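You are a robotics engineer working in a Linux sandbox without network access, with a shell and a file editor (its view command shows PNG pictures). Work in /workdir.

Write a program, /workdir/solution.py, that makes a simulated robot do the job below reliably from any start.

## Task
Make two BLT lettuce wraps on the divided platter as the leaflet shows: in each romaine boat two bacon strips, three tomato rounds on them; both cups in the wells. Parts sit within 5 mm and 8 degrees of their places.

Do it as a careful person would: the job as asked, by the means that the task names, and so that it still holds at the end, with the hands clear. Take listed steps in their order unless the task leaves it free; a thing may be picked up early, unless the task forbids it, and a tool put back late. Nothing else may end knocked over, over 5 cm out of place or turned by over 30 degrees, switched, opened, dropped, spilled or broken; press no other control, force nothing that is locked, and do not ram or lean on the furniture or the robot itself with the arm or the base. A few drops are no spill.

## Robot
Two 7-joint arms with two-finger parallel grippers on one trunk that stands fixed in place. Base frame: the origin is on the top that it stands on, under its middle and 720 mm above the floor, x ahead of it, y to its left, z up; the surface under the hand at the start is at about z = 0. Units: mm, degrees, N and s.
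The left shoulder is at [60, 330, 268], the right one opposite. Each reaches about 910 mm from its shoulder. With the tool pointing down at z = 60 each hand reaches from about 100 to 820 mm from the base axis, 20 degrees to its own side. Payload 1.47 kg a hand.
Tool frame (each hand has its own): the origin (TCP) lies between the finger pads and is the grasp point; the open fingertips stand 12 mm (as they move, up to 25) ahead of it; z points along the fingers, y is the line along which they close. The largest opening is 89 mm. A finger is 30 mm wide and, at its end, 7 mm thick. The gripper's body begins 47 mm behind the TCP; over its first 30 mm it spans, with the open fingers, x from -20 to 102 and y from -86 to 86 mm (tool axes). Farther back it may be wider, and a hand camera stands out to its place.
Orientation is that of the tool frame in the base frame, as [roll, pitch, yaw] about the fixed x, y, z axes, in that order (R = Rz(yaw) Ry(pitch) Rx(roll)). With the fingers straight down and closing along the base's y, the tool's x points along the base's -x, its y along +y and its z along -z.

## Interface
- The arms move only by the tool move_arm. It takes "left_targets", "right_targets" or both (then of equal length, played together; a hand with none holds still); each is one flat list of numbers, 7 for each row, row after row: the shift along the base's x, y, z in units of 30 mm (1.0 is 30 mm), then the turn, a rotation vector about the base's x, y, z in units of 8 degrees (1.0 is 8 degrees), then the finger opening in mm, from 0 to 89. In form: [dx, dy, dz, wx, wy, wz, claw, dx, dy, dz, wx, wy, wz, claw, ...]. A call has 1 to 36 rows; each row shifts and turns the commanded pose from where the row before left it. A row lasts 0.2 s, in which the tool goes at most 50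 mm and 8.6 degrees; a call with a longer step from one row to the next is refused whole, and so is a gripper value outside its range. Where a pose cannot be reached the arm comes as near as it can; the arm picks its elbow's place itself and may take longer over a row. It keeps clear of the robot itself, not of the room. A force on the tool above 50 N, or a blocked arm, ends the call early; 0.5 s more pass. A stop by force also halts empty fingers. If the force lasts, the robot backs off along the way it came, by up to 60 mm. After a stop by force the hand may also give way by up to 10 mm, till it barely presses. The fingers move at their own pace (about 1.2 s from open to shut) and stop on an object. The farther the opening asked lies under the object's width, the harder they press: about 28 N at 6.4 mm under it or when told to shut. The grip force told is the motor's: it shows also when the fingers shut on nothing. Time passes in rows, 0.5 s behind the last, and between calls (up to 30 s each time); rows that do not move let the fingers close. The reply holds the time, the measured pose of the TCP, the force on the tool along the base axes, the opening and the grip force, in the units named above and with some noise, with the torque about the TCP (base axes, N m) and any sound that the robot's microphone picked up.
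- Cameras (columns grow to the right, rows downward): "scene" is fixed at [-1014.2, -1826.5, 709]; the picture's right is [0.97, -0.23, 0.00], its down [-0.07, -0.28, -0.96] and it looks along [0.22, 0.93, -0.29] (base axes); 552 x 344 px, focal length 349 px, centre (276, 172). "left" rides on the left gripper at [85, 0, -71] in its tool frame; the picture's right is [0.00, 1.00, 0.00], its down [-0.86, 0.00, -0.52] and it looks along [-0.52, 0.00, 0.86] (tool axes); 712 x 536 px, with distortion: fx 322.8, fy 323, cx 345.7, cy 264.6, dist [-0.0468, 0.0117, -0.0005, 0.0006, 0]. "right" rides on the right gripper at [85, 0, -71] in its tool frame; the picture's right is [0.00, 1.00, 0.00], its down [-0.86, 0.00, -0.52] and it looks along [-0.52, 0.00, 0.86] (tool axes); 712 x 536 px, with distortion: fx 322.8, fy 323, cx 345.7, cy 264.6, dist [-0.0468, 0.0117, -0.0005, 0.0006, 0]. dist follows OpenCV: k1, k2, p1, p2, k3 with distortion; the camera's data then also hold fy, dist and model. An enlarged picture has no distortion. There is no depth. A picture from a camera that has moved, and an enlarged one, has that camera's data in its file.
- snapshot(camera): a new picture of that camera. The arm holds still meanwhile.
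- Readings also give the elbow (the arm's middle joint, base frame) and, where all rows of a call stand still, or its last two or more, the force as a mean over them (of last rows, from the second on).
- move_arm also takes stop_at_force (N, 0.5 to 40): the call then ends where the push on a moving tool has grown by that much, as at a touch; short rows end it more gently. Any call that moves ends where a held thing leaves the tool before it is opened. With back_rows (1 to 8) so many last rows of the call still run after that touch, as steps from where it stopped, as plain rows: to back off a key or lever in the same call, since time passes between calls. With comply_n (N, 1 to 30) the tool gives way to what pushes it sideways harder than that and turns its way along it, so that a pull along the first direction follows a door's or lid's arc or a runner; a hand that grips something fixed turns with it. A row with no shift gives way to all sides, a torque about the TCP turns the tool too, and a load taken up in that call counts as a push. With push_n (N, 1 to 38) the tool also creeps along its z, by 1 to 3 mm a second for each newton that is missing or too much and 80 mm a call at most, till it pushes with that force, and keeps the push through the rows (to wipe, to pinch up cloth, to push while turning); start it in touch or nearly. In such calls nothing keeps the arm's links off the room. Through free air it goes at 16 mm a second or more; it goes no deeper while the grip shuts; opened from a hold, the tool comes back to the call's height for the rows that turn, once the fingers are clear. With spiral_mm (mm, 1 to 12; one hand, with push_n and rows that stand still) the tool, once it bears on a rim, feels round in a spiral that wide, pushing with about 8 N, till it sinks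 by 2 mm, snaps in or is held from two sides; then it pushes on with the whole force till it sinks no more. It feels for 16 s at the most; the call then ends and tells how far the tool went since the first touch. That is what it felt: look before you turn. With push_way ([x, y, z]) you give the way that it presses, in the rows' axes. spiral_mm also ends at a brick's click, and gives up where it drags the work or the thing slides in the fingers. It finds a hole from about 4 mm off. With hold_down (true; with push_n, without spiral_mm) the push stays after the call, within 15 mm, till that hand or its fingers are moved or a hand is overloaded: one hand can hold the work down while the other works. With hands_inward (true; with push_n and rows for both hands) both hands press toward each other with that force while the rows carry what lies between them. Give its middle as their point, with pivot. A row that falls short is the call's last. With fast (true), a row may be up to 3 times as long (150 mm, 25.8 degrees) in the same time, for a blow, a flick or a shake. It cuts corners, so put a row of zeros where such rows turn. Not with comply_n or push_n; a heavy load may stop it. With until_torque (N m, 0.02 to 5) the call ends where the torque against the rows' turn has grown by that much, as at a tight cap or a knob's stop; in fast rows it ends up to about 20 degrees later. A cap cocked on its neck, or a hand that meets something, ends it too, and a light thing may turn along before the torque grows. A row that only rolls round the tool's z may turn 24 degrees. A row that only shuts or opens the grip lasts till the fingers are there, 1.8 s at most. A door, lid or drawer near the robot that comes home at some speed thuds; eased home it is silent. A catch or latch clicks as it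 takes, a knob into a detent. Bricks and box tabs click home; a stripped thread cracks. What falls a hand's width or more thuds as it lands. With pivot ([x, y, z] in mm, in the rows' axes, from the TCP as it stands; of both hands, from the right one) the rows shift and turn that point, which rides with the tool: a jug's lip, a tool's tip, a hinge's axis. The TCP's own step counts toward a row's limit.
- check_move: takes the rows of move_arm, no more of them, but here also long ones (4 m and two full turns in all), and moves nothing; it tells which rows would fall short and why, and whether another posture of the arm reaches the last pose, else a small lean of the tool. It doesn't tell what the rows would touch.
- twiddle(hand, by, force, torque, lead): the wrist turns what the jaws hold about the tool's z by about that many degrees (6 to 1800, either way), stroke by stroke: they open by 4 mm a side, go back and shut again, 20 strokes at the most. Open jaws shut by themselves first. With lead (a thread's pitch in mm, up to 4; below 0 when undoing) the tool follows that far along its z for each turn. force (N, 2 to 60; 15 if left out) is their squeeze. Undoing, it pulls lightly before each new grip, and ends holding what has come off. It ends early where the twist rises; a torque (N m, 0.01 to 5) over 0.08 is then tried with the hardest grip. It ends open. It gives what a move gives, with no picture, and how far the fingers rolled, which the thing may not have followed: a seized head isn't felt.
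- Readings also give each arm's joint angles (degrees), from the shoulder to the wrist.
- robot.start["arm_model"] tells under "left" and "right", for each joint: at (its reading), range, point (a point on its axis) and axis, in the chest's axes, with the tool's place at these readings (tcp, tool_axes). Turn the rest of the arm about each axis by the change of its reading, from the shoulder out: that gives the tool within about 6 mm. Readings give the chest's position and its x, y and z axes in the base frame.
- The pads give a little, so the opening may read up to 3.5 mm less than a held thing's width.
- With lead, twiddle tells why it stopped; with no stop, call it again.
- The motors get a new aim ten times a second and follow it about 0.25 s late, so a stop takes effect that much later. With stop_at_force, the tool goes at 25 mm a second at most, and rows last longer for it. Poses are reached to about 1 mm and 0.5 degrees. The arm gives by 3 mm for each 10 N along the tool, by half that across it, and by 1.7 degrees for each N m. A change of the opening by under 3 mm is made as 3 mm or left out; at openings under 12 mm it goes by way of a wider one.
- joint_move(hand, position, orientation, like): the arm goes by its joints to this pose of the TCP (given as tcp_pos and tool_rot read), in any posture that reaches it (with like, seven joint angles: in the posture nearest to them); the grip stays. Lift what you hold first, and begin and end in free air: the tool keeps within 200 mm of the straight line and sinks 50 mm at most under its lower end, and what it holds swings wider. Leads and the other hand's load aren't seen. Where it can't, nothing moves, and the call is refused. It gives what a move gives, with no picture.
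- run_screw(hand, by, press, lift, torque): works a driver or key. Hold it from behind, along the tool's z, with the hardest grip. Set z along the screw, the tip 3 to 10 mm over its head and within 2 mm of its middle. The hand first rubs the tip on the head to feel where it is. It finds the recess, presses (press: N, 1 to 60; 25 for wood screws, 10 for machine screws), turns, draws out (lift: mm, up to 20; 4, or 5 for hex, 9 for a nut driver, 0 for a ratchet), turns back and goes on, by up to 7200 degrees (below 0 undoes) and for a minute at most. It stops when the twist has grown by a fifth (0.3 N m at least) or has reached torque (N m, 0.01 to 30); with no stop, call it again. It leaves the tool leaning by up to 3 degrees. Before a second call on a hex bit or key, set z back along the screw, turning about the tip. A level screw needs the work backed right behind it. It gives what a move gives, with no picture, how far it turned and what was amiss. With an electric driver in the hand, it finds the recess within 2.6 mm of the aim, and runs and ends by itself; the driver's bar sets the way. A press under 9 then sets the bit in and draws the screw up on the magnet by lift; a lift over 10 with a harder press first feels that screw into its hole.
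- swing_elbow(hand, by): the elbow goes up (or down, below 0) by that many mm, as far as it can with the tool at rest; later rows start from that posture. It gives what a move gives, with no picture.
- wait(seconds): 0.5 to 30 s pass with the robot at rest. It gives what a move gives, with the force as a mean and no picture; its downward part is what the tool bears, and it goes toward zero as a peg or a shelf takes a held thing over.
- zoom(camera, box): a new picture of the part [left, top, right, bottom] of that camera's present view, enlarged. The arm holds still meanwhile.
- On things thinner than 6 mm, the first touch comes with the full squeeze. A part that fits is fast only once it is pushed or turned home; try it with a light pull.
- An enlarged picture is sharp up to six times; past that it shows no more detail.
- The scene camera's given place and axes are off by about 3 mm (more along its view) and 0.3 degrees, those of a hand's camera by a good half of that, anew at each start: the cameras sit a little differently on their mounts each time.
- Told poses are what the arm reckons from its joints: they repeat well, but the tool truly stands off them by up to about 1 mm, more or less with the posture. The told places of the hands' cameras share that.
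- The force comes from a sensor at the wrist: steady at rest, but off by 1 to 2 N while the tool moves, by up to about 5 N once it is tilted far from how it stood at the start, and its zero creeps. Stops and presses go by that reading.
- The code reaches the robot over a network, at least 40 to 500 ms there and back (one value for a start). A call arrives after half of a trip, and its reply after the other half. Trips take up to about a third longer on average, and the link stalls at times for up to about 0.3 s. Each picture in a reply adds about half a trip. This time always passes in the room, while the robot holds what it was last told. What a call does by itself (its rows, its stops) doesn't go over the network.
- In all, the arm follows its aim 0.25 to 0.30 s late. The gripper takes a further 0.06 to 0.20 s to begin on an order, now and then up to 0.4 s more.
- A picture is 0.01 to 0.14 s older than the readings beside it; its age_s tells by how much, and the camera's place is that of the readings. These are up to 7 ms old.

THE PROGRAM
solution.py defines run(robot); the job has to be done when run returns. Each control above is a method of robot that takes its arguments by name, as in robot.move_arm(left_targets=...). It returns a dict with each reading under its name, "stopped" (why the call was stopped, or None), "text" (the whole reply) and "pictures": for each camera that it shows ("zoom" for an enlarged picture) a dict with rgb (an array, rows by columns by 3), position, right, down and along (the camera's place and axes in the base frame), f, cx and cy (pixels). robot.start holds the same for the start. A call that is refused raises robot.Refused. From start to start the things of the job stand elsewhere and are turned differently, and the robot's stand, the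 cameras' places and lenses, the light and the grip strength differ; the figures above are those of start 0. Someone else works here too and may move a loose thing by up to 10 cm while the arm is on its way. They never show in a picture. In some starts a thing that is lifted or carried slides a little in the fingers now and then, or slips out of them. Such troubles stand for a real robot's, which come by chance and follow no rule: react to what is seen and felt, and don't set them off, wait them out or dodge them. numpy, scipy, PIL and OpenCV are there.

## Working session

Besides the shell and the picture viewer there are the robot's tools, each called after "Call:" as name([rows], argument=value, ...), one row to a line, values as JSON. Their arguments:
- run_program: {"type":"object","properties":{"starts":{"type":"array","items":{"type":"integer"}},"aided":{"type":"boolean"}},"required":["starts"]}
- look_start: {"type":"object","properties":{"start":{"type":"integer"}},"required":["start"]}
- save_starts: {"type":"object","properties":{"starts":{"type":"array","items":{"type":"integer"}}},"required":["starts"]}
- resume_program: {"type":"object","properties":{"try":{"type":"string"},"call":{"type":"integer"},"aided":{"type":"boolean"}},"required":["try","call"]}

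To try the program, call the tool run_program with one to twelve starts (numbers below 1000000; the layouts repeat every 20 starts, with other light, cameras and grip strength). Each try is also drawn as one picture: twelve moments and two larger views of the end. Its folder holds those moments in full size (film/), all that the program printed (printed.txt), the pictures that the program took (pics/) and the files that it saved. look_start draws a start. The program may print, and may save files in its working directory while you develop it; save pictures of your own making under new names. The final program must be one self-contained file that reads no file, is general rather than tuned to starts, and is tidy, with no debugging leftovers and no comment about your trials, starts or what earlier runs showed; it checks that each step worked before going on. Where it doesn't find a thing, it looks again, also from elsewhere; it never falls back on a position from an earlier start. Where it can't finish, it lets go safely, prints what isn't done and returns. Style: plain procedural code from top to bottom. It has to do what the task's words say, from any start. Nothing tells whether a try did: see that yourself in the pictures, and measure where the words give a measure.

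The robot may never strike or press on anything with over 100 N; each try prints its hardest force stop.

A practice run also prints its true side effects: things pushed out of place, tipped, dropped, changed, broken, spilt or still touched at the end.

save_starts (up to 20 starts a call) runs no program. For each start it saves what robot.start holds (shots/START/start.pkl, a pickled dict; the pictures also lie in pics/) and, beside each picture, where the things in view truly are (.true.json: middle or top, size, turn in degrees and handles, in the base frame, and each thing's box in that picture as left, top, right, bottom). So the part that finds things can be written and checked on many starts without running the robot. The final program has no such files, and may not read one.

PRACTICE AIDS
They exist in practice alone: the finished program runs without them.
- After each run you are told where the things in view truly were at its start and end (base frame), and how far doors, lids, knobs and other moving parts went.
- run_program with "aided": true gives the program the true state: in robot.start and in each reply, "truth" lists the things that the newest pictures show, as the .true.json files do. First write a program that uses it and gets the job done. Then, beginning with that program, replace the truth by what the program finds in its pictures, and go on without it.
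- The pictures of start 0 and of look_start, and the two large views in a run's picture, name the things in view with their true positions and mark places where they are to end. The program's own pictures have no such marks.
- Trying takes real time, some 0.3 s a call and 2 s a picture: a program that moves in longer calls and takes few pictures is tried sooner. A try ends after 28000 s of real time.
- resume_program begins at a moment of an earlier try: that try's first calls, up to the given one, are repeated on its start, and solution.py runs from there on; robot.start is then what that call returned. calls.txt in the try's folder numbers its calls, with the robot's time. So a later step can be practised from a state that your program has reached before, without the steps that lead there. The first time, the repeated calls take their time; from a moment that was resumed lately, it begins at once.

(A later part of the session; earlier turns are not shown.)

```bash
cd /workdir && cat act.py
```

```text
# ---------------------------------------------------------------- moving

SIDE = {"left": 1, "right": -1}
FINGERS_DOWN = np.diag([-1.0, 1.0, -1.0])
ROBOT = {}  # the robot, its last reply, each hand's ordered opening, and where a slip was felt


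class Setback(Exception):
    """A step didn't work as planned."""


def reading(hand, name):
    return ROBOT["reply"][f"{hand}_{name}"]


def tool(hand):
    rot = Rotation.from_euler("xyz", reading(hand, "tool_rot"), degrees=True).as_matrix()
    return np.array(reading(hand, "tcp_pos"), float), rot


def pointing_down(yaw, pitch=0.0):
    """The tool with its camera looking toward `yaw`; a pitch makes the camera look steeper."""
    return turn([0, 0, yaw]) @ turn([0, pitch, 0]) @ FINGERS_DOWN


def yaw_of(rot):
    return heading_of(rot @ FINGERS_DOWN)


def column(hand):
    """Where the arm's own upright column stands."""
    return np.array(ROBOT["robot"].start["arm_model"][hand]["point"][0][:2], float)


def radius(hand, position):
    return np.linalg.norm(position[..., :2] - column(hand), axis=-1)


def bearing(hand, position):
    dx, dy = position[:2] - column(hand)
    return np.degrees(np.arctan2(dy, dx))


def outward(hand, position):
    return turn([0, 0, bearing(hand, position)])[:, 0]


def twist(hand, pose):
    """How far the wrist is rolled from the middle of its range, at which the camera faces the column."""
    return wrap(yaw_of(pose[1]) - bearing(hand, pose[0]) - 180)


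def rows_to(hand, goal, step):
    """Rows along the straight line to the goal, rolling the wrist the way that its joint allows."""
    pos, rot = tool(hand)
    yaw, goal_yaw = yaw_of(rot), yaw_of(goal[1])
    spin = wrap(goal_yaw - yaw)
    wrist = SIDE[hand] * reading(hand, "joint angles")[6] + spin - wrap(bearing(hand, goal[0]) - bearing(hand, pos))
    if abs(wrist) > 190 and abs(spin) > 20:
        spin -= 360 * np.sign(wrist)
    lean = turn([0, 0, -yaw]) @ rot
    tip_over = turn_of(turn([0, 0, -goal_yaw]) @ goal[1] @ lean.T)
    count = int(np.ceil(max(1, np.linalg.norm(goal[0] - pos) / step, np.hypot(spin, np.linalg.norm(tip_over)) / 8)))
    rows = []
    for part in np.arange(1, count + 1) / count:
        next_rot = turn([0, 0, yaw + spin * part]) @ turn(tip_over * part) @ lean
        rows.append([*(goal[0] - pos) / count / 30, *turn_of(next_rot @ rot.T) / 8, ROBOT[hand]])
        rot = next_rot
    return rows


def play(hand, rows, **options):
    """Plays the rows. Returns why they were cut short, or an empty text."""
    for first in range(0, len(rows), 36):
        targets = [float(value) for row in rows[first:first + 36] for value in row]
        ROBOT["reply"] = ROBOT["robot"].move_arm(**{f"{hand}_targets": targets}, **options)
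        if ROBOT["reply"]["stopped"]:
            return ROBOT["reply"]["stopped"]
    return ""


def move(hand, goal, opening=None, step=40, touch=None, within=3.0):
    """Moves to the goal. With `touch` it ends where it meets that force, and returns True then.

    A light grip can feel like a slip, so a slip is only noted here; the next picture decides.
    """
    if opening is not None:
        ROBOT[hand] = opening
    for _ in range(12):
        stopped = play(hand, rows_to(hand, goal, step), **({"stop_at_force": touch} if touch else {}))
        if "left the tool" not in stopped:
            break
        ROBOT["slip"] = tool(hand)[0]
        note("slip felt", ROBOT["slip"], reading(hand, "gripper_width"), reading(hand, "finger_force"))  #dev
    if "as was asked" in stopped:
        return True
    if stopped:
        raise Setback(stopped.split(";")[0])
    pos, rot = tool(hand)
    if max(np.linalg.norm(pos - goal[0]), np.linalg.norm(turn_of(rot @ goal[1].T))) > within:
        note("short", hand, pos, goal[0], reading(hand, "joint angles"))  #dev
        raise Setback("the arm fell short")
    return False


def set_fingers(hand, opening, rests=1):
    ROBOT[hand] = opening
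    if play(hand, [[0, 0, 0, 0, 0, 0, opening]] * (1 + rests)):
        ROBOT["reply"] = ROBOT["robot"].wait(seconds=2)


def at_height(hand, pose, height):
    """The pose at another height; close to the column, the way up slants outward."""
    slant = np.clip(150 - radius(hand, pose[0]), 0, max(0, 0.7 * (height - 55)))
    return np.r_[pose[0][:2], height] + slant * outward(hand, pose[0]), pose[1]


def rise(hand, height, step=40):
    if tool(hand)[0][2] < height - 1:
        move(hand, at_height(hand, tool(hand), height), step=step, within=25)


def change_posture(hand, roll=0.0, wrist_over=False):
    """Takes the arm's plain posture, high over the table, or the one with the wrist turned over.

    With the wrist turned over the tool comes upright close to the arm's own column.
    """
    rise(hand, 130)
    pos, rot = tool(hand)
    direction, roll_joint = bearing(hand, pos), SIDE[hand] * roll
    like = [-SIDE[hand] * direction, -35, 0, 140, 0, 70, roll_joint]
    if wrist_over:
        way = 1 if roll_joint >= 0 else -1
        like = [like[0], -15, 0, 130, 170 * way, -62, roll_joint - 172 * way]
    angles = Rotation.from_matrix(pointing_down(direction + 180 + roll)).as_euler("xyz", degrees=True)
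    for reach, height in ((np.clip(radius(hand, pos), 270, 340), 250), (360, 330), (260, 330)):
        spot = np.r_[column(hand), height] + reach * outward(hand, pos)
        move(hand, (spot, pointing_down(yaw_of(rot))), within=np.inf)
        note("posture", hand, wrist_over, reading(hand, "joint angles"))  #dev
        try:
            ROBOT["reply"] = ROBOT["robot"].joint_move(hand=hand, position=spot.tolist(), orientation=angles.tolist(),
                                                       like=[float(angle) for angle in like])
            return
        except ROBOT["robot"].Refused:
            continue
    raise Setback("the arm finds no way into its other posture")


def travel(hand, goal):
    """Takes the empty hand, open, to a pose well above the table, in the plain posture."""
    rise(hand, 110)
    if abs(reading(hand, "joint angles")[4]) > 90:
        change_posture(hand)
    move(hand, goal, opening=89, within=np.inf)
    joints = reading(hand, "joint angles")
    if max(abs(joints[2]), abs(joints[4])) > 50 or np.linalg.norm(tool(hand)[0] - goal[0]) > 15:
        change_posture(hand)
        move(hand, goal, within=np.inf)


def park(hand):
    travel(hand, (np.array([300.0, SIDE[hand] * 480, 260]), pointing_down(180)))


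def look(hand):
    picture = ROBOT["robot"].snapshot(camera=hand)
    keep(picture, hand)  #dev
    return make_view(picture["pictures"][hand], hand, tool(hand), reading(hand, "gripper_width"))


def overview(hand, x, y, height=270.0):
    travel(hand, (np.array([x, y, height]), pointing_down(180, 15)))
    return look(hand)


# ---------------------------------------------------------------- the platter

# The leaflet's places in its order, as (ahead, left, up) from the platter's middle. Of one
# kind the place farthest from the hand comes first, so that nothing is carried over it later.
PLACES = {
    "boat": [(0, -96, 12), (0, 96, 12)],
    "bacon": [(3, lane + side, 4) for lane in (96, -96) for side in (14, -14)],
    "tomato": [(ahead, lane, 10) for lane in (96, -96) for ahead in (44, 3, -38)],
    "pickle": [(52, 0, 15.5)],
    "sauce": [(-52, 0, 15.5)],
}
PLATTER = {}  # its pose as each hand measures it
PLACED = {}   # for each filled place, as a pair of kind and position: the part's pose on the platter


def open_places(kind):
    return [place for place in PLACES[kind] if (kind, place) not in PLACED]


def placed_parts(hand):
    return [(kind, compose(PLATTER[hand], pose)) for (kind, _), pose in PLACED.items()]


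def find_platter(hand):
    for x in (370, 300, 440):
        for y in (60, -80, 200, 340):
            view = overview(hand, x, SIDE[hand] * y)
            for rough in search("platter", view)[:3]:
                pose, quality = fit("platter", rough, [view], [10, 10, 3, 0.5, 0.5, 5])
                note("platter", pose, quality)  #dev
                if quality > 0.88:
                    return level([*pose[0][:2], 7], heading_of(pose[1]))
    raise Setback("the platter isn't to be seen")


def calibrate(hand, pose):
    """Finds the camera's true mount and its colour cast from three views of the empty platter."""
    for _ in range(3):
        views = []
        for roll in (-100, 0, 100):
            rot = pointing_down(bearing(hand, pose[0]) + 180 + roll, 12)
            travel(hand, (np.r_[pose[0][:2] + 10 * rot[:2, 0], 190], rot))
            views.append(look(hand))
        pose, quality = fit("platter", pose, views, [20, 20, 0.1, 0.05, 0.05, 5], with_mount=True)
        note("calibrated", hand, pose, quality, MOUNT[hand])  #dev
        if quality > 0.8:
            break
        MOUNT[hand] = np.zeros(6)
        pose = find_platter(hand)
    else:
        raise Setback("the views of the platter don't agree")
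    floor = carried(pose, [(a, b, -1) for a in range(-90, 91, 10) for b in (-120, -100, -80, 80, 100, 120)])
    colours = np.vstack([sample(view["log"], project(view, floor)[None])[0] for view in views])
    seen = np.hstack([sample(view["free"], project(view, floor)[None])[0] for view in views]) > 0.9
    colours = colours[seen & (colours.max(axis=1) < np.log(252))]
    if len(colours) > 20:
        CAST[hand] = np.median(colours - colours[:, 1:2], axis=0)
    PLATTER[hand] = pose


def follow_platter(hand, view, cover=()):
    """Whether a picture shows the platter where it was; if it has slid a little, that is taken up."""
    pose, quality = fit("platter", PLATTER[hand], [without(view, [*cover, *placed_parts(hand)])],
                        [3, 3, 0.1, 0.05, 0.05, 1.5])
    slid = np.linalg.norm(carried(pose, SHAPE["platter"]) - carried(PLATTER[hand], SHAPE["platter"]), axis=1).max()
    note("follow %.2f %.2f" % (quality, slid), pose[0] - PLATTER[hand][0])  #dev
    if quality > 0.85 and slid > 2.5:
        PLATTER[hand] = pose
    return quality > 0.55


def platter_view(hand):
    """A picture of the whole platter, which is sought anew if it has been moved."""
    view = overview(hand, PLATTER[hand][0][0] + 40, PLATTER[hand][0][1], 220.0)
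    if not follow_platter(hand, view):
        PLATTER["left"] = PLATTER["right"] = find_platter(hand)
        view = overview(hand, PLATTER[hand][0][0] + 40, PLATTER[hand][0][1], 220.0)
    return view


def leaflet_overlap(hand, points):
    """How deep points reach into the room that is left free for the leaflet, leaning behind the platter."""
    a, b, z = ((points - PLATTER[hand][0]) @ PLATTER[hand][1]).T
    return max(0.0, np.minimum(a - 155 - 0.65 * z, 340 - abs(b)).max())


def on_platter(hand, position, margin=10):
    a, b, _ = PLATTER[hand][1].T @ (position - PLATTER[hand][0]).T
    return (abs(a) < 113 + margin) & (abs(b) < 147 + margin)


# ---------------------------------------------------------------- picking up

LONG = ("boat", "bacon")
FLAT = ("bacon", "tomato")
HALF_HEIGHT = {"boat": 13, "bacon": 2, "tomato": 4, "pickle": 16.5, "sauce": 16.5}
# The openings to come down with, to grip and to let go; the food takes only about a millimetre's squeeze.
OPEN = {"boat": 89, "bacon": 36, "tomato": 49, "pickle": 70, "sauce": 70}
SHUT = {"boat": 76.5, "bacon": 26, "tomato": 38.5, "pickle": 53, "sauce": 53}
LET_GO = {"boat": 89, "bacon": 31, "tomato": 44, "pickle": 64, "sauce": 64}
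# How much tighter the grip may get where it keeps failing, and the least force that it must show.
TIGHTER = {"boat": 1.5, "bacon": 0.5, "tomato": 1.8, "pickle": 1, "sauce": 1}
LEAST_GRIP = {"boat": 2.5, "bacon": 0.2, "tomato": 0, "pickle": 3, "sauce": 3}
CLOSE_IN = 200  # nearer to the column than this, the plain posture can't hold the tool upright
HAND_CORNERS = np.array([(x, y, z) for x in (-20, 115) for y in (-86, 86) for z in (-47, -90)])
IN_HAND_DOUBT = [1.0, 0.5, 3, 1.5, 6, 1.5]  # a held part may slide or sag between the pads


def grip_point(kind, pose):
    """Where the TCP is to be: a boat is held toward its stem, where it fits the fingers, a cup by its rim."""
    if kind == "boat":
        return carried(pose, [-55, 0, 14])
    if kind in FLAT:
        return pose[0] + [0, 0, tip_ahead(SHUT[kind]) - HALF_HEIGHT[kind] + 0.5]
    return carried(pose, [0, 0, 15]) + [0, 0, 9]


def is_close_in(hand, kind, pose):
    return radius(hand, grip_point(kind, pose)) < CLOSE_IN


def loose_parts(hand, kind, view):
    """The parts of that kind in a picture that aren't in their places yet, with how well each shows."""
    found = []
    placed = [pose for other_kind, pose in placed_parts(hand) if other_kind == kind]
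    for rough in search(kind, view, placed):
        pose, quality = fit(kind, rough, [view], [10, 10, 2, 8, 8, 8], reaches=(12, 6, 3, 2))
        known = any(np.linalg.norm(pose[0][:2] - other[0][:2]) < 10 for other in placed)
        least = 0.8 if leaflet_overlap(hand, pose[0][None] * [1, 1, 0]) else 0.55
        note("  seen", kind, pose, quality, known)  #dev
        if quality > least and not known and radius(hand, pose[0]) < 680:
            found.append((pose, quality))
    return found


def find_part(hand, kind, lost_at=None):
    """Looks from one spot after another for a part. Returns its pose and the picture that shows it.

    After a setback it looks on the platter first, and then where that happened.
    """
    spots = []
    if lost_at is not None:
        view = platter_view(hand)
        for pose, _ in loose_parts(hand, kind, view):
            if on_platter(hand, pose[0]):
                return pose, view
        spots.append(np.clip(lost_at[:2] + [50, 0], [320, -650], [430, 650]))
    spots += [PLATTER[hand][0][:2] + [ahead, SIDE[hand] * aside]
              for ahead in (60, -10, 130) for aside in (310, 190, 430, 0, 550, -150)]
    for spot in spots:
        view = overview(hand, *spot)
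        found = loose_parts(hand, kind, view)
        if found:
            near = spot if lost_at is None else lost_at[:2]
            pose, _ = min(found, key=lambda part: (part[1] < 0.7, not on_platter(hand, part[0][0]),
                                                   is_close_in(hand, kind, part[0]),
                                                   np.linalg.norm(part[0][0][:2] - near)))
            return pose, view
    return None, None


def choose_yaw(hand, kind, pose, view, avoid):
    """The turn of the hand that leaves most room for the fingers and suits the arm."""
    point = grip_point(kind, pose)
    grid, _, clutter = clutter_plan(view, pose[0][2] + HALF_HEIGHT[kind] / 2)
    pads = [(x, side * (OPEN[kind] / 2 + y), 0) for x in range(-16, 17, 4) for y in (2, 5, 8, 11) for side in (-1, 1)]
    costs = {}
    for yaw in [heading_of(pose[1]), heading_of(pose[1]) + 180] if kind in LONG else range(0, 360, 10):
        grasp = point, pointing_down(yaw)
        cells = (carried(grasp, pads)[:, :2] - grid[0, 0]) / CELL
        roll = abs(twist(hand, grasp))
        cost = 100 * sample(clutter, cells[None, :, ::-1]).mean() + abs(wrap(yaw - 180)) / 12
< truncated lines 351-407 >
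...  if move(hand, with_tips_at(grasp_pose(hand, kind, pose, yaw), opening, top + 7), step=4, touch=3, within=5):
        raise Setback(f"something is in the way over the {kind}")
    pose = measure_again(hand, kind, pose, views)
    grasp = grasp_pose(hand, kind, pose, yaw)
    move(hand, with_tips_at(grasp, opening, top + 5), step=4)
    if kind not in FLAT:
        if move(hand, grasp, step=1.5, touch=2.5):
            raise Setback(f"a finger met the {kind} or its neighbour")
        return pose
    touched = move(hand, with_tips_at(grasp, opening, pose[0][2] - half - 3), step=1, touch=2)
    ground = lowest_tip(tool(hand), opening)
    note("ground %.1f" % ground, touched)  #dev
    if ground > pose[0][2] + half + 0.7:
        raise Setback(f"a finger met the {kind} or its neighbour")
    if touched:
        move(hand, raised(tool(hand), 0.3 + tip_ahead(SHUT[kind]) - tip_ahead(opening)))
        if tilt_of(pose[1]) < 8 and abs(ground + half - pose[0][2]) < 3:
            pose = level([*pose[0][:2], ground + half - 0.2], heading_of(pose[1]))
    return pose


def measure_held(hand, kind, held, doubt):
    """The held part's pose in the tool frame, and the picture that shows it.

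    If it doesn't show, the hand looks once more against another background.
    """
    for again in (False, True):
        if again:
            rise(hand, tool(hand)[0][2] + 35, step=10)
        view = look(hand)
        pose, quality = fit(kind, held, [dict(view, camera=relative(tool(hand), view["camera"]))], doubt)
        note("held", kind, pose[0], turn_of(pose[1] @ FINGERS_DOWN)[:2], quality, reading(hand, "finger_force"), off=(kind, compose(tool(hand), pose)))  #dev
        if quality > 0.5 and abs(pose[0][2] - held[0][2]) < (20 if kind == "boat" else 8):
            return pose, view
    if reading(hand, "finger_force") < 0.5:
        set_fingers(hand, LET_GO[kind])
    raise Setback(f"the {kind} isn't between the fingers")


def pick_up(hand, kind, pose, view, tried):
    """Grips a part, in another way than those in `tried`. Returns its pose in the tool frame."""
    yaw = choose_yaw(hand, kind, pose, view, tried)
    opening = SHUT[kind] - TIGHTER[kind] * np.clip((len(tried) - 1) / 2, 0, 1)
    tried.append(yaw)
    note("PICK", kind, pose, yaw)  #dev
    pose = come_down_round(hand, kind, pose, yaw, view)
    set_fingers(hand, opening + 3.5)  # this centres the part, so that the last stroke is short and soft
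    set_fingers(hand, opening, rests=3)
    note("grip", kind, opening, reading(hand, "gripper_width"), reading(hand, "finger_force"))  #dev
    if reading(hand, "finger_force") < LEAST_GRIP[kind]:
        raise Setback(f"the fingers have no proper hold on the {kind}")
    position, rot = relative(tool(hand), pose)
    return measure_held(hand, kind, (position * [1, 0, 1], rot), [3, 1, 0.5, 2, 3, 2])[0]


# ---------------------------------------------------------------- setting down

def turned_by(kind, rot):
    """How far a part is turned from the way it is to lie; a strip may lie either way round."""
    return {"boat": heading_of(rot), "bacon": wrap(2 * heading_of(rot)) / 2}.get(kind, 0.0)


def tool_pose_for(kind, held, target, yaw):
    """The tool's pose that has the held part level at the target, with the hand turned about as `yaw`."""
    rot = pointing_down(yaw)
    normal = rot @ held[1][:, 2]
    axis = np.cross(normal * np.sign(normal[2]), [0, 0, 1])
    tilt = tilt_of(rot @ held[1])
    if tilt > (2 if kind == "boat" else 5):
        rot = turn(axis / np.linalg.norm(axis) * min(tilt, 15)) @ rot
    rot = turn([0, 0, -turned_by(kind, target[1].T @ rot @ held[1])]) @ rot
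    return target[0] - rot @ held[0], rot


def carry(hand, kind, held, goal):
    """Lifts the held part just clear of everything on the table and brings it over the goal."""
    height = (65 if kind == "boat" else 48) + HALF_HEIGHT[kind] - (goal[1] @ held[0])[2]
    move(hand, raised(tool(hand), 10), step=5, within=8)
    rise(hand, height, step=25)
    move(hand, (np.r_[goal[0][:2], height], goal[1]), step=30)


def let_go(hand, kind):
    set_fingers(hand, LET_GO[kind], rests=2)
    move(hand, raised(tool(hand), 25), step=8, within=15)


def free_spot(hand, kind, pose, view):
    """A bare spot near a part, on a board if there is one, where the plain posture reaches well."""
    grid, uv, clutter = clutter_plan(view, 8)
    room = depth_inside(kind, heading_of(pose[1]), margin=20) > -14
    cost = 3000 * (1 - mean_under(1 - clutter, room)) + np.linalg.norm(grid - pose[0][:2], axis=2)
    cost += 120 * mean_under(sample(colour_map(view, "wood"), uv), room)
    grip_offset = grip_point(kind, pose)[:2] - pose[0][:2]
    points = np.c_[grid.reshape(-1, 2), np.zeros(cost.size)]
    cost[(radius(hand, grid + grip_offset) < CLOSE_IN + 15) | on_platter(hand, points, 40).reshape(cost.shape)] = np.inf
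    note("spot", grid[np.unravel_index(cost.argmin(), cost.shape)], cost.min())  #dev
    return level([*grid[np.unravel_index(cost.argmin(), cost.shape)], 8 + HALF_HEIGHT[kind]], heading_of(pose[1]))


def move_out(hand, kind, held, spot):
    """Lays the held part flat on a spot, from where it can be taken anew."""
    yaw = yaw_of(tool(hand)[1])
    if kind not in LONG:
        yaw += wrap(bearing(hand, spot[0]) - bearing(hand, tool(hand)[0]))
    goal = tool_pose_for(kind, held, spot, yaw)
    carry(hand, kind, held, goal)
    held, _ = measure_held(hand, kind, held, IN_HAND_DOUBT)
    if not move(hand, raised(goal, 8), step=4, touch=3):
        move(hand, raised(goal, -12), step=1, touch=2)
    let_go(hand, kind)


def set_down(hand, kind, held, aim):
    """Brings the held part to `aim`, a pose on the platter, and lets it go there."""
    def goal(above=0.0):
        pose = tool_pose_for(kind, held, compose(PLATTER[hand], aim), heading_of(PLATTER[hand][1]) + 180)
        # Food is let go just above its bed, so that the fingers stay off the boat's sloping walls.
        tips = 22.5 if kind == "bacon" else 17
        return raised(pose, above + max(0, tips - lowest_tip(pose, SHUT[kind])))

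    if kind == "boat" and np.linalg.norm(goal()[0] - tool(hand)[0]) < 30:
        move(hand, raised(tool(hand), 10), step=5)
    else:
        # The last stretch comes in from the side, so that it doesn't pass over the part's neighbours.
        aside = 70 * SIDE[hand] if kind in LONG + FLAT else 0
        carry(hand, kind, held, (goal()[0] + PLATTER[hand][1][:, 1] * aside, goal()[1]))
        held, view = measure_held(hand, kind, held, IN_HAND_DOUBT)
        follow_platter(hand, view, [(kind, compose(tool(hand), held))])
        move(hand, (np.r_[goal()[0][:2], tool(hand)[0][2]], goal()[1]), step=25)
    move(hand, goal(12), step=10)
    held, _ = measure_held(hand, kind, held, IN_HAND_DOUBT)
    move(hand, goal(8), step=4)
    touched = move(hand, goal(0 if kind in FLAT else -1.5), step=1.3, touch=2.5)
    note("down", touched, tool(hand)[0] - goal()[0], reading(hand, "force"), reading(hand, "joint angles"))  #dev
    let_go(hand, kind)


def slide(hand, kind, pose, aim):
    """Draws a flat part from one pose on the platter to another, with the shut fingertips resting on it."""
    over = compose(PLATTER[hand], pose)[0], pointing_down(heading_of(PLATTER[hand][1]) + 180)
    move(hand, with_tips_at(over, 0, 70), opening=0, within=8)
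    set_fingers(hand, 0)
    move(hand, with_tips_at(over, 0, 38), step=15)
    top = over[0][2] + HALF_HEIGHT[kind]
    if move(hand, with_tips_at(over, 0, top + 6), step=3, touch=2) \
            or move(hand, with_tips_at(over, 0, top - 4), step=1, touch=2):
        shift = 1.1 * PLATTER[hand][1] @ (aim[0] - pose[0]) * [1, 1, 0]  # the part lags a little
        goal = shifted(tool(hand), np.r_[shift, 0, 0, -turned_by(kind, pose[1])])
        note("SLIDE", kind, shift, lowest_tip(tool(hand), 0))  #dev
        play(hand, rows_to(hand, goal, 1.5), push_n=2)
    rise(hand, 70, step=10)


def clear_hand(hand, kind):
    """After a setback: lays down what the hand may still hold, and lifts the hand."""
    if 0 < ROBOT[hand] < LET_GO[kind]:
        move(hand, with_tips_at(tool(hand), ROBOT[hand], 0), step=1.5, touch=2, within=np.inf)
        let_go(hand, kind)
    rise(hand, 110, step=15)


# ---------------------------------------------------------------- checking

def aim_for(kind, place):
    """Where to set a part: at its place, in line with its boat, and just clear of its neighbours."""
    aim = np.array(place, float)
    if kind not in FLAT:
        return level(aim)
    for (other_kind, other_place), pose in PLACED.items():
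        apart = np.subtract(place, other_place)
        if other_kind == "boat" and abs(apart[1]) < 30:
            aim[:2] += (carried(pose, apart) - place)[:2] / 2 + (apart[:2] - [3, 0]) * [0.03, 0.06]
    axis, gap = (1, 29.3) if kind == "bacon" else (0, 41.7)
    for (other_kind, _), pose in PLACED.items():
        apart = aim - pose[0]
        if other_kind == kind and np.linalg.norm(apart[:2]) < gap:
            aim[axis] += np.sign(apart[axis]) * min(gap - abs(apart[axis]), 2)
    return level(aim)


def pose_on_platter(hand, kind, guess, view):
    """The pose on the platter of a part near `guess`; None if the picture doesn't show it there."""
    look_as = "topping" if kind == "tomato" else kind
    pose, quality = fit(look_as, compose(PLATTER[hand], guess), [view], [5, 5, 0.5, 3, 3, 5])
    near = min(PLACES[kind], key=lambda place: np.linalg.norm(guess[0] - place))  #dev
    note("placed", kind, near, relative(PLATTER[hand], pose)[0] - near, heading_of(relative(PLATTER[hand], pose)[1]), tilt_of(pose[1]), quality, off=(kind, pose), true_place=near)  #dev
    return relative(PLATTER[hand], pose) if quality > 0.65 else None


def measure_placed(hand, kind, guess):
    """The same, from close by and from up to three sides."""
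    for ahead, aside in ((15, 0), (-25, -40), (40, 40)):
        spot = carried(PLATTER[hand], [guess[0][0] / 2 + ahead, 0.8 * guess[0][1] + aside, 150])
        rise(hand, 90)
        move(hand, (spot, pointing_down(heading_of(PLATTER[hand][1]) + 180, 10)), opening=89, within=20)
        view = look(hand)
        if not follow_platter(hand, view, [(kind, compose(PLATTER[hand], guess))]):
            continue
        pose = pose_on_platter(hand, kind, guess, view)
        if pose is not None:
            return pose
    return None


def sits_well(kind, place, pose, slack=0.0):
    """Whether a part is safely within the task's limits, and leaves its neighbours their room."""
    if pose is None:
        return False
    most_off, most_turned = (3.3, 3.5) if kind == "boat" else (3.7, 6)
    room = {"bacon": 26.2, "tomato": 38.8}.get(kind, 0)
    others = [PLACED.get((kind, other), level(other))[0] for other in PLACES[kind] if other != place]
    return (np.linalg.norm(pose[0][:2] - place[:2]) < most_off + slack and tilt_of(pose[1]) < 7
            and abs(turned_by(kind, pose[1])) < most_turned + slack
            and all(np.linalg.norm((pose[0] - other)[:2]) > room - slack for other in others))


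def settle(hand, kind, place, guess):
    """Measures the part at a place and slides a flat one home. Returns whether it sits well then."""
    for slides_left in range(3 if kind in FLAT else 0, -1, -1):
        pose = measure_placed(hand, kind, guess)
        if sits_well(kind, place, pose):
            PLACED[kind, place] = pose
            return True
        if pose is None or not slides_left:
            return False
        guess = aim_for(kind, place)
        slide(hand, kind, pose, guess)


def check_platter(hand):
    """Measures the placed parts anew, and reopens the places of those that have shifted."""
    view = platter_view(hand)
    bacon_covered = any(kind == "tomato" for kind, _ in PLACED)
    for (kind, place), guess in list(PLACED.items()):
        if kind == "bacon" and bacon_covered:
            continue
        if not sits_well(kind, place, pose_on_platter(hand, kind, guess, view), 0.8) \
                and not sits_well(kind, place, measure_placed(hand, kind, guess), 0.8):
            print(f"a {kind} has left its place")
            del PLACED[kind, place]


# ---------------------------------------------------------------- the job

def place_one(hand, kind, pose, view, tried):
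    """Takes a part to an open place, or one step toward it."""
    position, rot = relative(PLATTER[hand], pose)
    place = min(open_places(kind), key=lambda place: np.linalg.norm(position[:2] - place[:2]))
    if np.linalg.norm(position[:2] - place[:2]) > 25 or abs(turned_by(kind, rot)) > 20:
        place = open_places(kind)[0]
    elif settle(hand, kind, place, level([*position[:2], place[2]], turned_by(kind, rot))):
        return
    held = pick_up(hand, kind, pose, view, tried)
    aslant = kind not in LONG and tilt_of(tool(hand)[1] @ held[1]) > 10
    if is_close_in(hand, kind, pose) or (aslant and not on_platter(hand, pose[0])):
        move_out(hand, kind, held, free_spot(hand, kind, pose, view))
        return
    aim = aim_for(kind, place)
    set_down(hand, kind, held, aim)
    if not settle(hand, kind, place, aim):
        raise Setback(f"the {kind} doesn't sit in its place")


def fill_places(hand, kind):
    lost_at, tried, setbacks = None, [], 0
    for _ in range(2 * len(PLACES[kind]) + 16):
        pose, view = find_part(hand, kind, lost_at)
        if pose is None:
            raise Setback(f"no more {kind} is to be seen")
        ROBOT["slip"] = None
        try:
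            place_one(hand, kind, pose, view, tried)
            lost_at, tried, setbacks = None, [], 0
        except Setback as setback:
            print(f"{kind}: {setback}")
            lost_at = tool(hand)[0] if ROBOT["slip"] is None else ROBOT["slip"]
            setbacks += 1
            clear_hand(hand, kind)
        if not open_places(kind):
            return
        if setbacks > 8:
            break
    raise Setback(f"too many setbacks with the {kind}")


def run(robot):
    ROBOT.update(robot=robot, reply=robot.start, left=89, right=89, slip=None)
    try:
        park("left")
        calibrate("right", find_platter("right"))
        park("right")
        calibrate("left", PLATTER["right"])
        for _ in range(3 * len(PLACES)):
            unfinished = [kind for kind in PLACES if open_places(kind)]
            if not unfinished:
                break
            hand, idle_hand = ("right", "left") if unfinished[0] in FLAT else ("left", "right")
            park(idle_hand)
            fill_places(hand, unfinished[0])
            check_platter(hand)
    except Setback as setback:
        print(f"giving up: {setback}")
        for hand in SIDE:
            set_fingers(hand, 89)
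            play(hand, rows_to(hand, at_height(hand, tool(hand), 270), 20))
    for kind in PLACES:
        if open_places(kind):
            print(f"not done: {len(open_places(kind))} of {len(PLACES[kind])} places for {kind}")
    final()  #dev
```

```bash
cd /workdir && cat vis.py && cat dev.py build.sh
```

```text
"""Two BLT lettuce wraps on the divided platter, as the leaflet shows.

Each hand camera is first calibrated on the empty platter. Then boats, bacon,
tomatoes and cups go to their places in turn: find the part by its colour, fit
its outline, grip it gently, measure it in the hand, set it down, measure it again.

Lengths are in mm, angles in degrees, forces in N. A pose is a pair (position,
rotation matrix). A part's own x runs along its length, a boat's from stem to tip.
"""
import cv2
import numpy as np
from scipy.optimize import least_squares
from scipy.spatial.transform import Rotation


# ---------------------------------------------------------------- geometry

def turn(vector):
    return Rotation.from_rotvec(np.radians(vector)).as_matrix()


def turn_of(rot):
    return np.degrees(Rotation.from_matrix(rot).as_rotvec())


def wrap(angle):
    return (angle + 180) % 360 - 180


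def heading_of(rot):
    return np.degrees(np.arctan2(rot[1, 0] - rot[0, 1], rot[0, 0] + rot[1, 1]))


def tilt_of(rot):
    return np.degrees(np.arccos(min(1.0, abs(rot[2, 2]))))


def level(position, heading=0.0):
    return np.array(position, float), turn([0, 0, heading])


def compose(outer, inner):
    return outer[0] + outer[1] @ inner[0], outer[1] @ inner[1]


def relative(frame, pose):
    return frame[1].T @ (pose[0] - frame[0]), frame[1].T @ pose[1]


def shifted(pose, change):
    return pose[0] + change[:3], turn(change[3:6]) @ pose[1]


def raised(pose, by):
    return pose[0] + [0, 0, by], pose[1]


def carried(pose, points):
    return np.asarray(points, float) @ pose[1].T + pose[0]


def ring(radius, z, count=40):
    angle = np.linspace(0, 2 * np.pi, count, endpoint=False)
    return np.c_[radius * np.cos(angle), radius * np.sin(angle), np.full(count, float(z))]


def slab(length, width, corner, heights):
    arc = ring(corner, 0, 24) @ turn([0, 0, 7.5]).T
    arc[:, :2] += np.sign(arc[:, :2]) * [length / 2 - corner, width / 2 - corner]
    return np.vstack([arc + [0, 0, z] for z in heights])


# ---------------------------------------------------------------- the things

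BOAT_SIDE = np.array([(-97.5, 10.3, -3), (-55, 37, 6), (-30, 41.5, 9.5), (0, 43.8, 11.5), (30, 44.3, 11),
                      (55, 42.8, 11), (70, 39.2, 10.5), (85, 25.7, 9), (98, 9.7, 4),
                      (-96, 10, -13), (-50, 24, -13), (0, 28, -13), (50, 26, -13), (75, 12, -13)])

# Points whose hull gives the edge that the cameras see best: for the cups that is the rim,
# and for a "topping", a tomato round that lies on bacon, it is the bright top face.
SHAPE = {
    "platter": slab(226, 294, 15, [6]),
    "boat": np.vstack([BOAT_SIDE, BOAT_SIDE * [1, -1, 1]]),
    "bacon": slab(106.5, 25.4, 7, [-1.3, 1]),
    "tomato": np.vstack([ring(19, -4), ring(19.9, 0.8), ring(19.3, 4)]),
    "topping": ring(19.5, 4),
    "pickle": ring(24, 16.4),
    "sauce": np.vstack([ring(27.6, 16), ring(27.6, 12.6)]),
}
# How ragged that edge is (mm), and how far outside it the colour seems to end (pixels).
RAGGED = {"platter": 0.4, "boat": 1.0, "bacon": 0.6, "tomato": 0.35, "topping": 0.35, "pickle": 0.35, "sauce": 0.35}
HALO = {"platter": 1.4, "boat": -0.3, "bacon": 0.4, "tomato": 0.1, "topping": 0, "pickle": -0.3, "sauce": -0.5}
# For the search: colour map, usual height of the middle, headings to try, the bands
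# inside and outside the outline that are compared, and the least contrast between them.
TEMPLATE = {
    "platter": ("platter", 7, range(-88, 90, 4), (2, 8), (2, 8), 0.2),
    "boat": ("boat", 21, range(0, 180, 9), (4, 22), (3, 10), 0.4),
    "bacon": ("meat", 15, range(0, 180, 9), (2, 14), (2, 6), 0.35),
    "tomato": ("flesh", 12, [0], (3, 20), (2, 6), 0.3),
    "pickle": ("olive", 22, [0], (7, 24), (0, 6), 0.3),
    "sauce": ("sauce", 23, [0], (0, 5), (-26, -10), 0.3),
}


# ---------------------------------------------------------------- cameras

MOUNT = {"left": np.zeros(6), "right": np.zeros(6)}  # true mount less the told one
CAST = {"left": np.zeros(3), "right": np.zeros(3)}   # colour cast, as log ratios
CELL = 2.0                                           # mm per cell of a plan view


def tip_ahead(opening):
    """How far the fingertips stand ahead of the TCP."""
    return np.sqrt(55 ** 2 - (opening / 2 - 8.985) ** 2) - 30.04


def in_camera(view, points):
    mount = MOUNT[view["hand"]]
    return ((points - view["camera"][0]) @ view["camera"][1] - mount[:3]) @ turn(mount[3:])


def project(view, points):
    q = in_camera(view, points)
    x, y = np.clip(q[:, :2] / np.maximum(q[:, 2:], 5), -1.8, 1.8).T
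    k1, k2, p1, p2, k3 = view["dist"]
    r2 = x * x + y * y
    gain = 1 + r2 * (k1 + r2 * (k2 + r2 * k3))
    u = x * gain + 2 * p1 * x * y + p2 * (r2 + 2 * x * x)
    v = y * gain + 2 * p2 * x * y + p1 * (r2 + 2 * y * y)
    return np.c_[view["f"] * u + view["cx"], view["fy"] * v + view["cy"]] - 0.5


def blank_out(image, view, points):
    cv2.fillConvexPoly(image, cv2.convexHull(np.round(project(view, points)).astype(np.int32)), 0)


def make_view(picture, hand, tool_pose, opening):
    """A picture with its camera, and the mask of what the gripper doesn't hide."""
    axes = np.array([picture[name] for name in ("right", "down", "along")], float).T
    view = dict(picture, hand=hand, camera=(np.array(picture["position"], float), axes), maps={})
    view["log"] = np.log(cv2.GaussianBlur(picture["rgb"].astype(np.float32), (0, 0), 0.8) + 6)
    free = np.ones(picture["rgb"].shape[:2], np.uint8)
    tip, half = tip_ahead(opening), opening / 2
    finger = [(half - 0.5, tip + 0.5), (half + 9, tip + 0.5), (half + 15, tip - 38), (half - 0.5, tip - 45)]
    link = [(half - 0.5, tip - 38), (half + 14, tip - 41), (half + 27, tip - 56), (8, -75), (66, -75)]
    for side in (-1, 1):
        for part in (finger, link):
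            blank_out(free, view, carried(tool_pose, [(x, side * y, z) for x in (-16, 16) for y, z in part]))
    free[-48:] = 0
    view["free"] = cv2.erode(free, np.ones((5, 5), np.uint8), borderValue=0).astype(np.float32)
    return view


def without(view, things):
    """The view with what these things, pairs of kind and pose, hide taken out of sight."""
    free = view["free"].copy()
    for kind, pose in things:
        body = SHAPE[kind] + 4 * np.sign(SHAPE[kind]) * [1, 1, 0]
        blank_out(free, view, carried(pose, np.vstack([body, body * [0.8, 0.8, -1]])))
    return dict(view, free=free)


def sample(image, uv):
    uv = uv.astype(np.float32)
    return cv2.remap(image, uv[..., 0], uv[..., 1], cv2.INTER_LINEAR)


def ramp(value, low, high):
    return np.clip((value - low) / (high - low), 0, 1)


def colour_map(view, name):
    """A picture that is high where the colour is that of the named thing."""
    if name not in view["maps"]:
        r, g, b = np.moveaxis(view["log"] - CAST[view["hand"]].astype(np.float32), 2, 0)
        red = r - g - np.maximum(g - b, 0) / 2
        if name == "platter":
            image = 1.5 * ramp(b - r, -0.9, 0.3)
        elif name == "boat":
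            image = ramp(np.minimum(g - r + (g - b) / 2, 4 * (g - r)), 0.25, 1.1)
        elif name == "bacon":
            image = ramp(red, 0.0, 0.45)
        elif name == "meat":
            image = ramp(r - g - abs(g - b - 0.05), 0.1, 0.3) * ramp(r - b, 1.0, 0.75)
        elif name == "tomato":
            image = 1.3 * ramp(red, 0.0, 0.8)
        elif name == "topping":
            image = r + (r - g) / 4
        elif name == "flesh":
            image = ramp(np.minimum(r - b, 1.4 * (r - g)), 0.5, 0.85)
        elif name == "pickle":
            image = -b / 1.5
        elif name == "olive":
            image = ramp(g - b, 0.35, 0.55) * ramp(abs(r - g), 0.25, 0.12)
        elif name == "sauce":
            image = -(r + g + b) / 4
        elif name == "green":
            image = g - r
        else:  # wood
            image = ramp(r - g, 0.04, 0.08)
        view["maps"][name] = image.astype(np.float32)
    return view["maps"][name]


def plan_view(view, height):
    """A grid on a level plane under the camera, its pixels, and where it is in good sight."""
    camera = view["camera"][0]
    reach = 1.3 * (camera[2] - height)
    xs = np.arange(max(60, camera[0] - reach), camera[0] + reach / 2, CELL)
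    ys = np.arange(camera[1] - reach, camera[1] + reach, CELL)
    grid = np.stack(np.meshgrid(xs, ys, indexing="ij"), -1)
    uv = project(view, np.c_[grid.reshape(-1, 2), np.full(grid.size // 2, height)]).reshape(grid.shape)
    steep = np.linalg.norm(grid - camera[:2], axis=2) < reach
    return grid, uv, (sample(view["free"], uv) * steep).astype(np.float32)


def depth_inside(kind, heading, margin=16):
    """A plan of the thing: for each cell, how deep it lies inside the outline."""
    half = int((np.linalg.norm(SHAPE[kind][:, :2], axis=1).max() + margin) / CELL)
    corners = (SHAPE[kind] @ turn([0, 0, heading]).T)[:, 1::-1] / CELL + half
    body = np.zeros((2 * half + 1, 2 * half + 1), np.uint8)
    cv2.fillConvexPoly(body, cv2.convexHull(np.round(corners * 16).astype(np.int32)), 1, shift=4)
    return CELL * (cv2.distanceTransform(body, cv2.DIST_L2, 5) - cv2.distanceTransform(1 - body, cv2.DIST_L2, 5))


def mean_under(image, mask):
    kernel = (mask / mask.sum()).astype(np.float32)
    return cv2.filter2D(image.astype(np.float32), -1, kernel, borderType=cv2.BORDER_CONSTANT)


def clutter_plan(view, height):
    """A plan that is 0 on bare, plain surfaces and 1 on things, edges and what is out of sight."""
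    grid, uv, free = plan_view(view, height)
    slopes = np.gradient(cv2.GaussianBlur(sample(view["log"], uv), (0, 0), 0.7), CELL, axis=(0, 1))
    clutter = ramp(np.hypot(*slopes).max(axis=2), 0.025, 0.06)
    for name in ("boat", "meat", "flesh", "olive"):
        clutter = np.maximum(clutter, ramp(sample(colour_map(view, name), uv), 0.3, 0.7))
    return grid, uv, np.maximum(clutter, 1 - free).astype(np.float32)


# ---------------------------------------------------------------- finding and measuring

def stem_first(view, pose):
    """Turns a boat's rough pose round if its pale stem lies at the wrong end."""
    points = np.array([(x, y, -10) for x in range(45, 85, 4) for y in (-8, -5, 5, 8)])
    green = []
    for end in (1, -1):
        uv = project(view, carried(pose, points * [end, 1, 1]))[None]
        values = sample(colour_map(view, "green"), uv)[sample(view["free"], uv) > 0.9]
        green.append(np.median(values) if len(values) > 8 else 0.18)
    if green[0] < green[1]:
        pose = pose[0], turn([0, 0, 180]) @ pose[1]
    return compose(pose, level([-5, 0, 0]))


def search(kind, view, ignored=()):
    """Rough poses of the things of that kind in one picture, best first."""
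    name, height, headings, inner, outer, least = TEMPLATE[kind]
    colour = colour_map(view, name).copy()
    for pose in ignored:
        blank_out(colour, view, carried(pose, SHAPE[kind] * [1.05, 1.12, 1]))
    grid, uv, free = plan_view(view, height + SHAPE[kind][:, 2].max())
    image = sample(colour, uv) * free
    best, best_heading = np.zeros(free.shape), np.zeros(free.shape)
    for heading in headings:
        depth = depth_inside(kind, heading)
        if kind == "boat":
            depth = (depth + depth[::-1, ::-1]) / 2
        means = []
        for band in ((depth > inner[0]) & (depth <= inner[1]), (-depth > outer[0]) & (-depth <= outer[1])):
            share = mean_under(free, band)
            means.append(np.where(share > 0.6, mean_under(image, band) / np.maximum(share, 0.6), np.nan))
        contrast = np.nan_to_num(means[0] - means[1])
        best_heading[contrast > best] = heading
        best = np.maximum(best, contrast)
    found = []
    while best.max() > least and len(found) < 14:
        cell = np.unravel_index(best.argmax(), best.shape)
        pose = level([*grid[cell], height], best_heading[cell])
        found.append(stem_first(view, pose) if kind == "boat" else pose)
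        local = (grid - grid[cell]) @ pose[1][:2, :2]
        best[np.all(abs(local) < 1.7 * SHAPE[kind][:, :2].max(axis=0), axis=2)] = 0
    return found


def outline(view, kind, pose, count):
    """Points along a thing's outline, in its own frame, and the outward directions in the picture."""
    q = in_camera(view, carried(pose, SHAPE[kind]))
    flat = (q[:, :2] / np.maximum(q[:, 2:], 5)).astype(np.float32)
    corners = SHAPE[kind][cv2.convexHull(flat, returnPoints=False)[:, 0]]
    corners = np.vstack([corners, corners[:1]])
    run = np.r_[0, np.cumsum(np.linalg.norm(np.diff(corners[:, :2], axis=0), axis=1) + 1e-3)]
    at = (np.arange(count) + 0.5) * run[-1] / count
    before, points, after = [np.column_stack([np.interp((at + d) % run[-1], run, c) for c in corners.T])
                             for d in (-1.5, 0, 1.5)]
    along = project(view, carried(pose, after)) - project(view, carried(pose, before))
    return points, along[:, ::-1] * [1, -1] / (np.linalg.norm(along, axis=1, keepdims=True) + 1e-6)


def find_edges(view, kind, pose, reach):
    """Looks up to `reach` mm to both sides of the outline for where the thing's colour ends."""
    points, outward = outline(view, kind, pose, 120 if kind in ("platter", "boat", "bacon") else 72)
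    scale = view["f"] / np.maximum(in_camera(view, carried(pose, points))[:, 2], 50)
    uv = project(view, carried(pose, points))
    span = np.maximum(reach * scale, 2.5)[:, None]
    steps = np.arange(-int(2 * span.max()) - 5, int(2 * span.max()) + 6) / 2
    where = uv[:, None] + outward[:, None] * steps[None, :, None]
    profile, free = sample(colour_map(view, kind), where), sample(view["free"], where) > 0.99
    steps, free = steps[3:-3], free[:, :-6] & free[:, 6:]
    drop = free * (profile[:, :-6] + profile[:, 1:-5] - profile[:, 5:-1] - profile[:, 6:]) / 2
    peak = (drop >= np.roll(drop, 1, 1)) & (drop >= np.roll(drop, -1, 1)) & (abs(steps) < span)
    peak &= np.roll(free, 1, 1) & np.roll(free, -1, 1)
    best = np.argmax(drop * peak * (1 - 0.5 * (steps / span) ** 2), axis=1).clip(1, len(steps) - 2)
    rows = np.arange(len(points))
    before, top, after = drop[rows, best - 1], drop[rows, best], drop[rows, best + 1]
    offset = steps[best] + 0.25 * ((before - after) / np.minimum(before - 2 * top + after, -1e-4)).clip(-1, 1)
    weight = ramp(top, 0.05, 0.2) * peak[rows, best]
    seen = free[:, len(steps) // 2]
    return dict(view=view, points=points[seen], outward=outward[seen], scale=scale[seen],
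                uv=(uv + outward * offset[:, None])[seen], weight=weight[seen])


def misses(all_edges, pose, halo):
    """How far, in mm, the edges found lie outside the outline."""
    return np.concatenate([
        (np.sum((e["uv"] - project(e["view"], carried(pose, e["points"]))) * e["outward"], axis=1) - halo) / e["scale"]
        for e in all_edges])


def fit(kind, pose, views, doubt, reaches=(8, 4, 2.5, 2), with_mount=False):
    """Refines a pose by the thing's outline; `doubt` is how far each of its six numbers may be off.

    With `with_mount` the camera's mount is fitted too. Returns the pose and the
    share of the outline in sight that met an edge.
    """
    doubt = np.r_[doubt, 1.2, [2, 2, 2, 0.2, 0.2, 0.2] if with_mount else []]
    change = np.zeros(len(doubt))
    for reach in reaches:
        edges = [find_edges(view, kind, shifted(pose, change), reach) for view in views]
        weight = np.concatenate([e["weight"] for e in edges])
        if len(weight) < 15:
            return pose, 0.0

        def off(change):
            if with_mount:
                MOUNT[views[0]["hand"]] = change[7:]
            return misses(edges, shifted(pose, change), HALO[kind] + change[6])

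        def errors(change):
            scaled = off(change) / max(RAGGED[kind], reach / 5)
            return np.r_[np.sign(scaled) * np.sqrt(np.log1p(scaled ** 2)) * weight / 2, change / doubt]

        change = least_squares(errors, change, x_scale=doubt, max_nfev=8).x
        good = (abs(off(change)) < 2 * RAGGED[kind] + 0.3) & (weight > 0.3)
    return shifted(pose, change), float(good.mean())


import pickle as _pk, time as _tm
_D = dict(n=0, truth=[], all={})
_NAME = {'boat': 'romaine boat', 'bacon': 'crisp bacon strip', 'tomato': 'roma tomato round', 'pickle': 'pickle cup', 'sauce': 'special sauce cup', 'platter': 'divided platter'}
def _f(a):
    if isinstance(a, tuple) and len(a) == 2 and np.shape(a[1]) == (3, 3):
        return '%s h%.0f t%.0f' % (_f(a[0]), heading_of(a[1]), tilt_of(a[1]))
    if isinstance(a, (np.ndarray, list)):
        return '[' + ' '.join(('%.1f' if len(a) != 7 else '%.0f') % x for x in a) + ']'
    return '%.2f' % a if isinstance(a, (float, np.floating)) else str(a)
def note(*args, off=None, true_place=None):
    s = '%6.1f #%d ' % (ROBOT['reply']['t'], _D['n']) + ' '.join(_f(a) for a in args)
    T = [t for t in _D['truth'] if off and t['name'] == _NAME[off[0]]]
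    if T:
        t = min(T, key=lambda t: np.linalg.norm(off[1][0] - t['centre']))
        s += ' | err %s t%d' % (_f(off[1][0] - t['centre']), t['tilt'])
        P = [p for p in _D['truth'] if p['name'] == 'divided platter']
        if true_place and P:
            s += ' TRUE %s y%.0f' % (_f(relative(level(P[0]['centre'], P[0]['yaw'] + 90), level(t['centre']))[0] - true_place), t['yaw'])
    open('log.txt', 'a').write(s + '\n')
def keep(o, hand):
    _D['n'] += 1; _D['truth'] = o.get('truth', [])
    p = dict(o['pictures'][hand]); p['rgb'] = cv2.imencode('.png', p['rgb'])[1]
    _pk.dump(dict(pic=p, hand=hand, tool=tool(hand), w=reading(hand, 'gripper_width'), truth=_D['truth'], mount=MOUNT[hand], cast=CAST[hand], platter=PLATTER.get(hand)), open('k%03d.pkl' % _D['n'], 'wb'))
def final():
    note('END cpu %.0f' % _tm.process_time())
_print = print
def print(*a):
    _print(*a); note('PRINT', *a)
#!/bin/bash
cd /workdir
if [ "$1" = final ]; then cat vis.py act.py | grep -v '#dev$' > solution.py; else cat vis.py act.py dev.py $1 > solution.py; fi
python3 -m py_compile solution.py && wc -l solution.py
```

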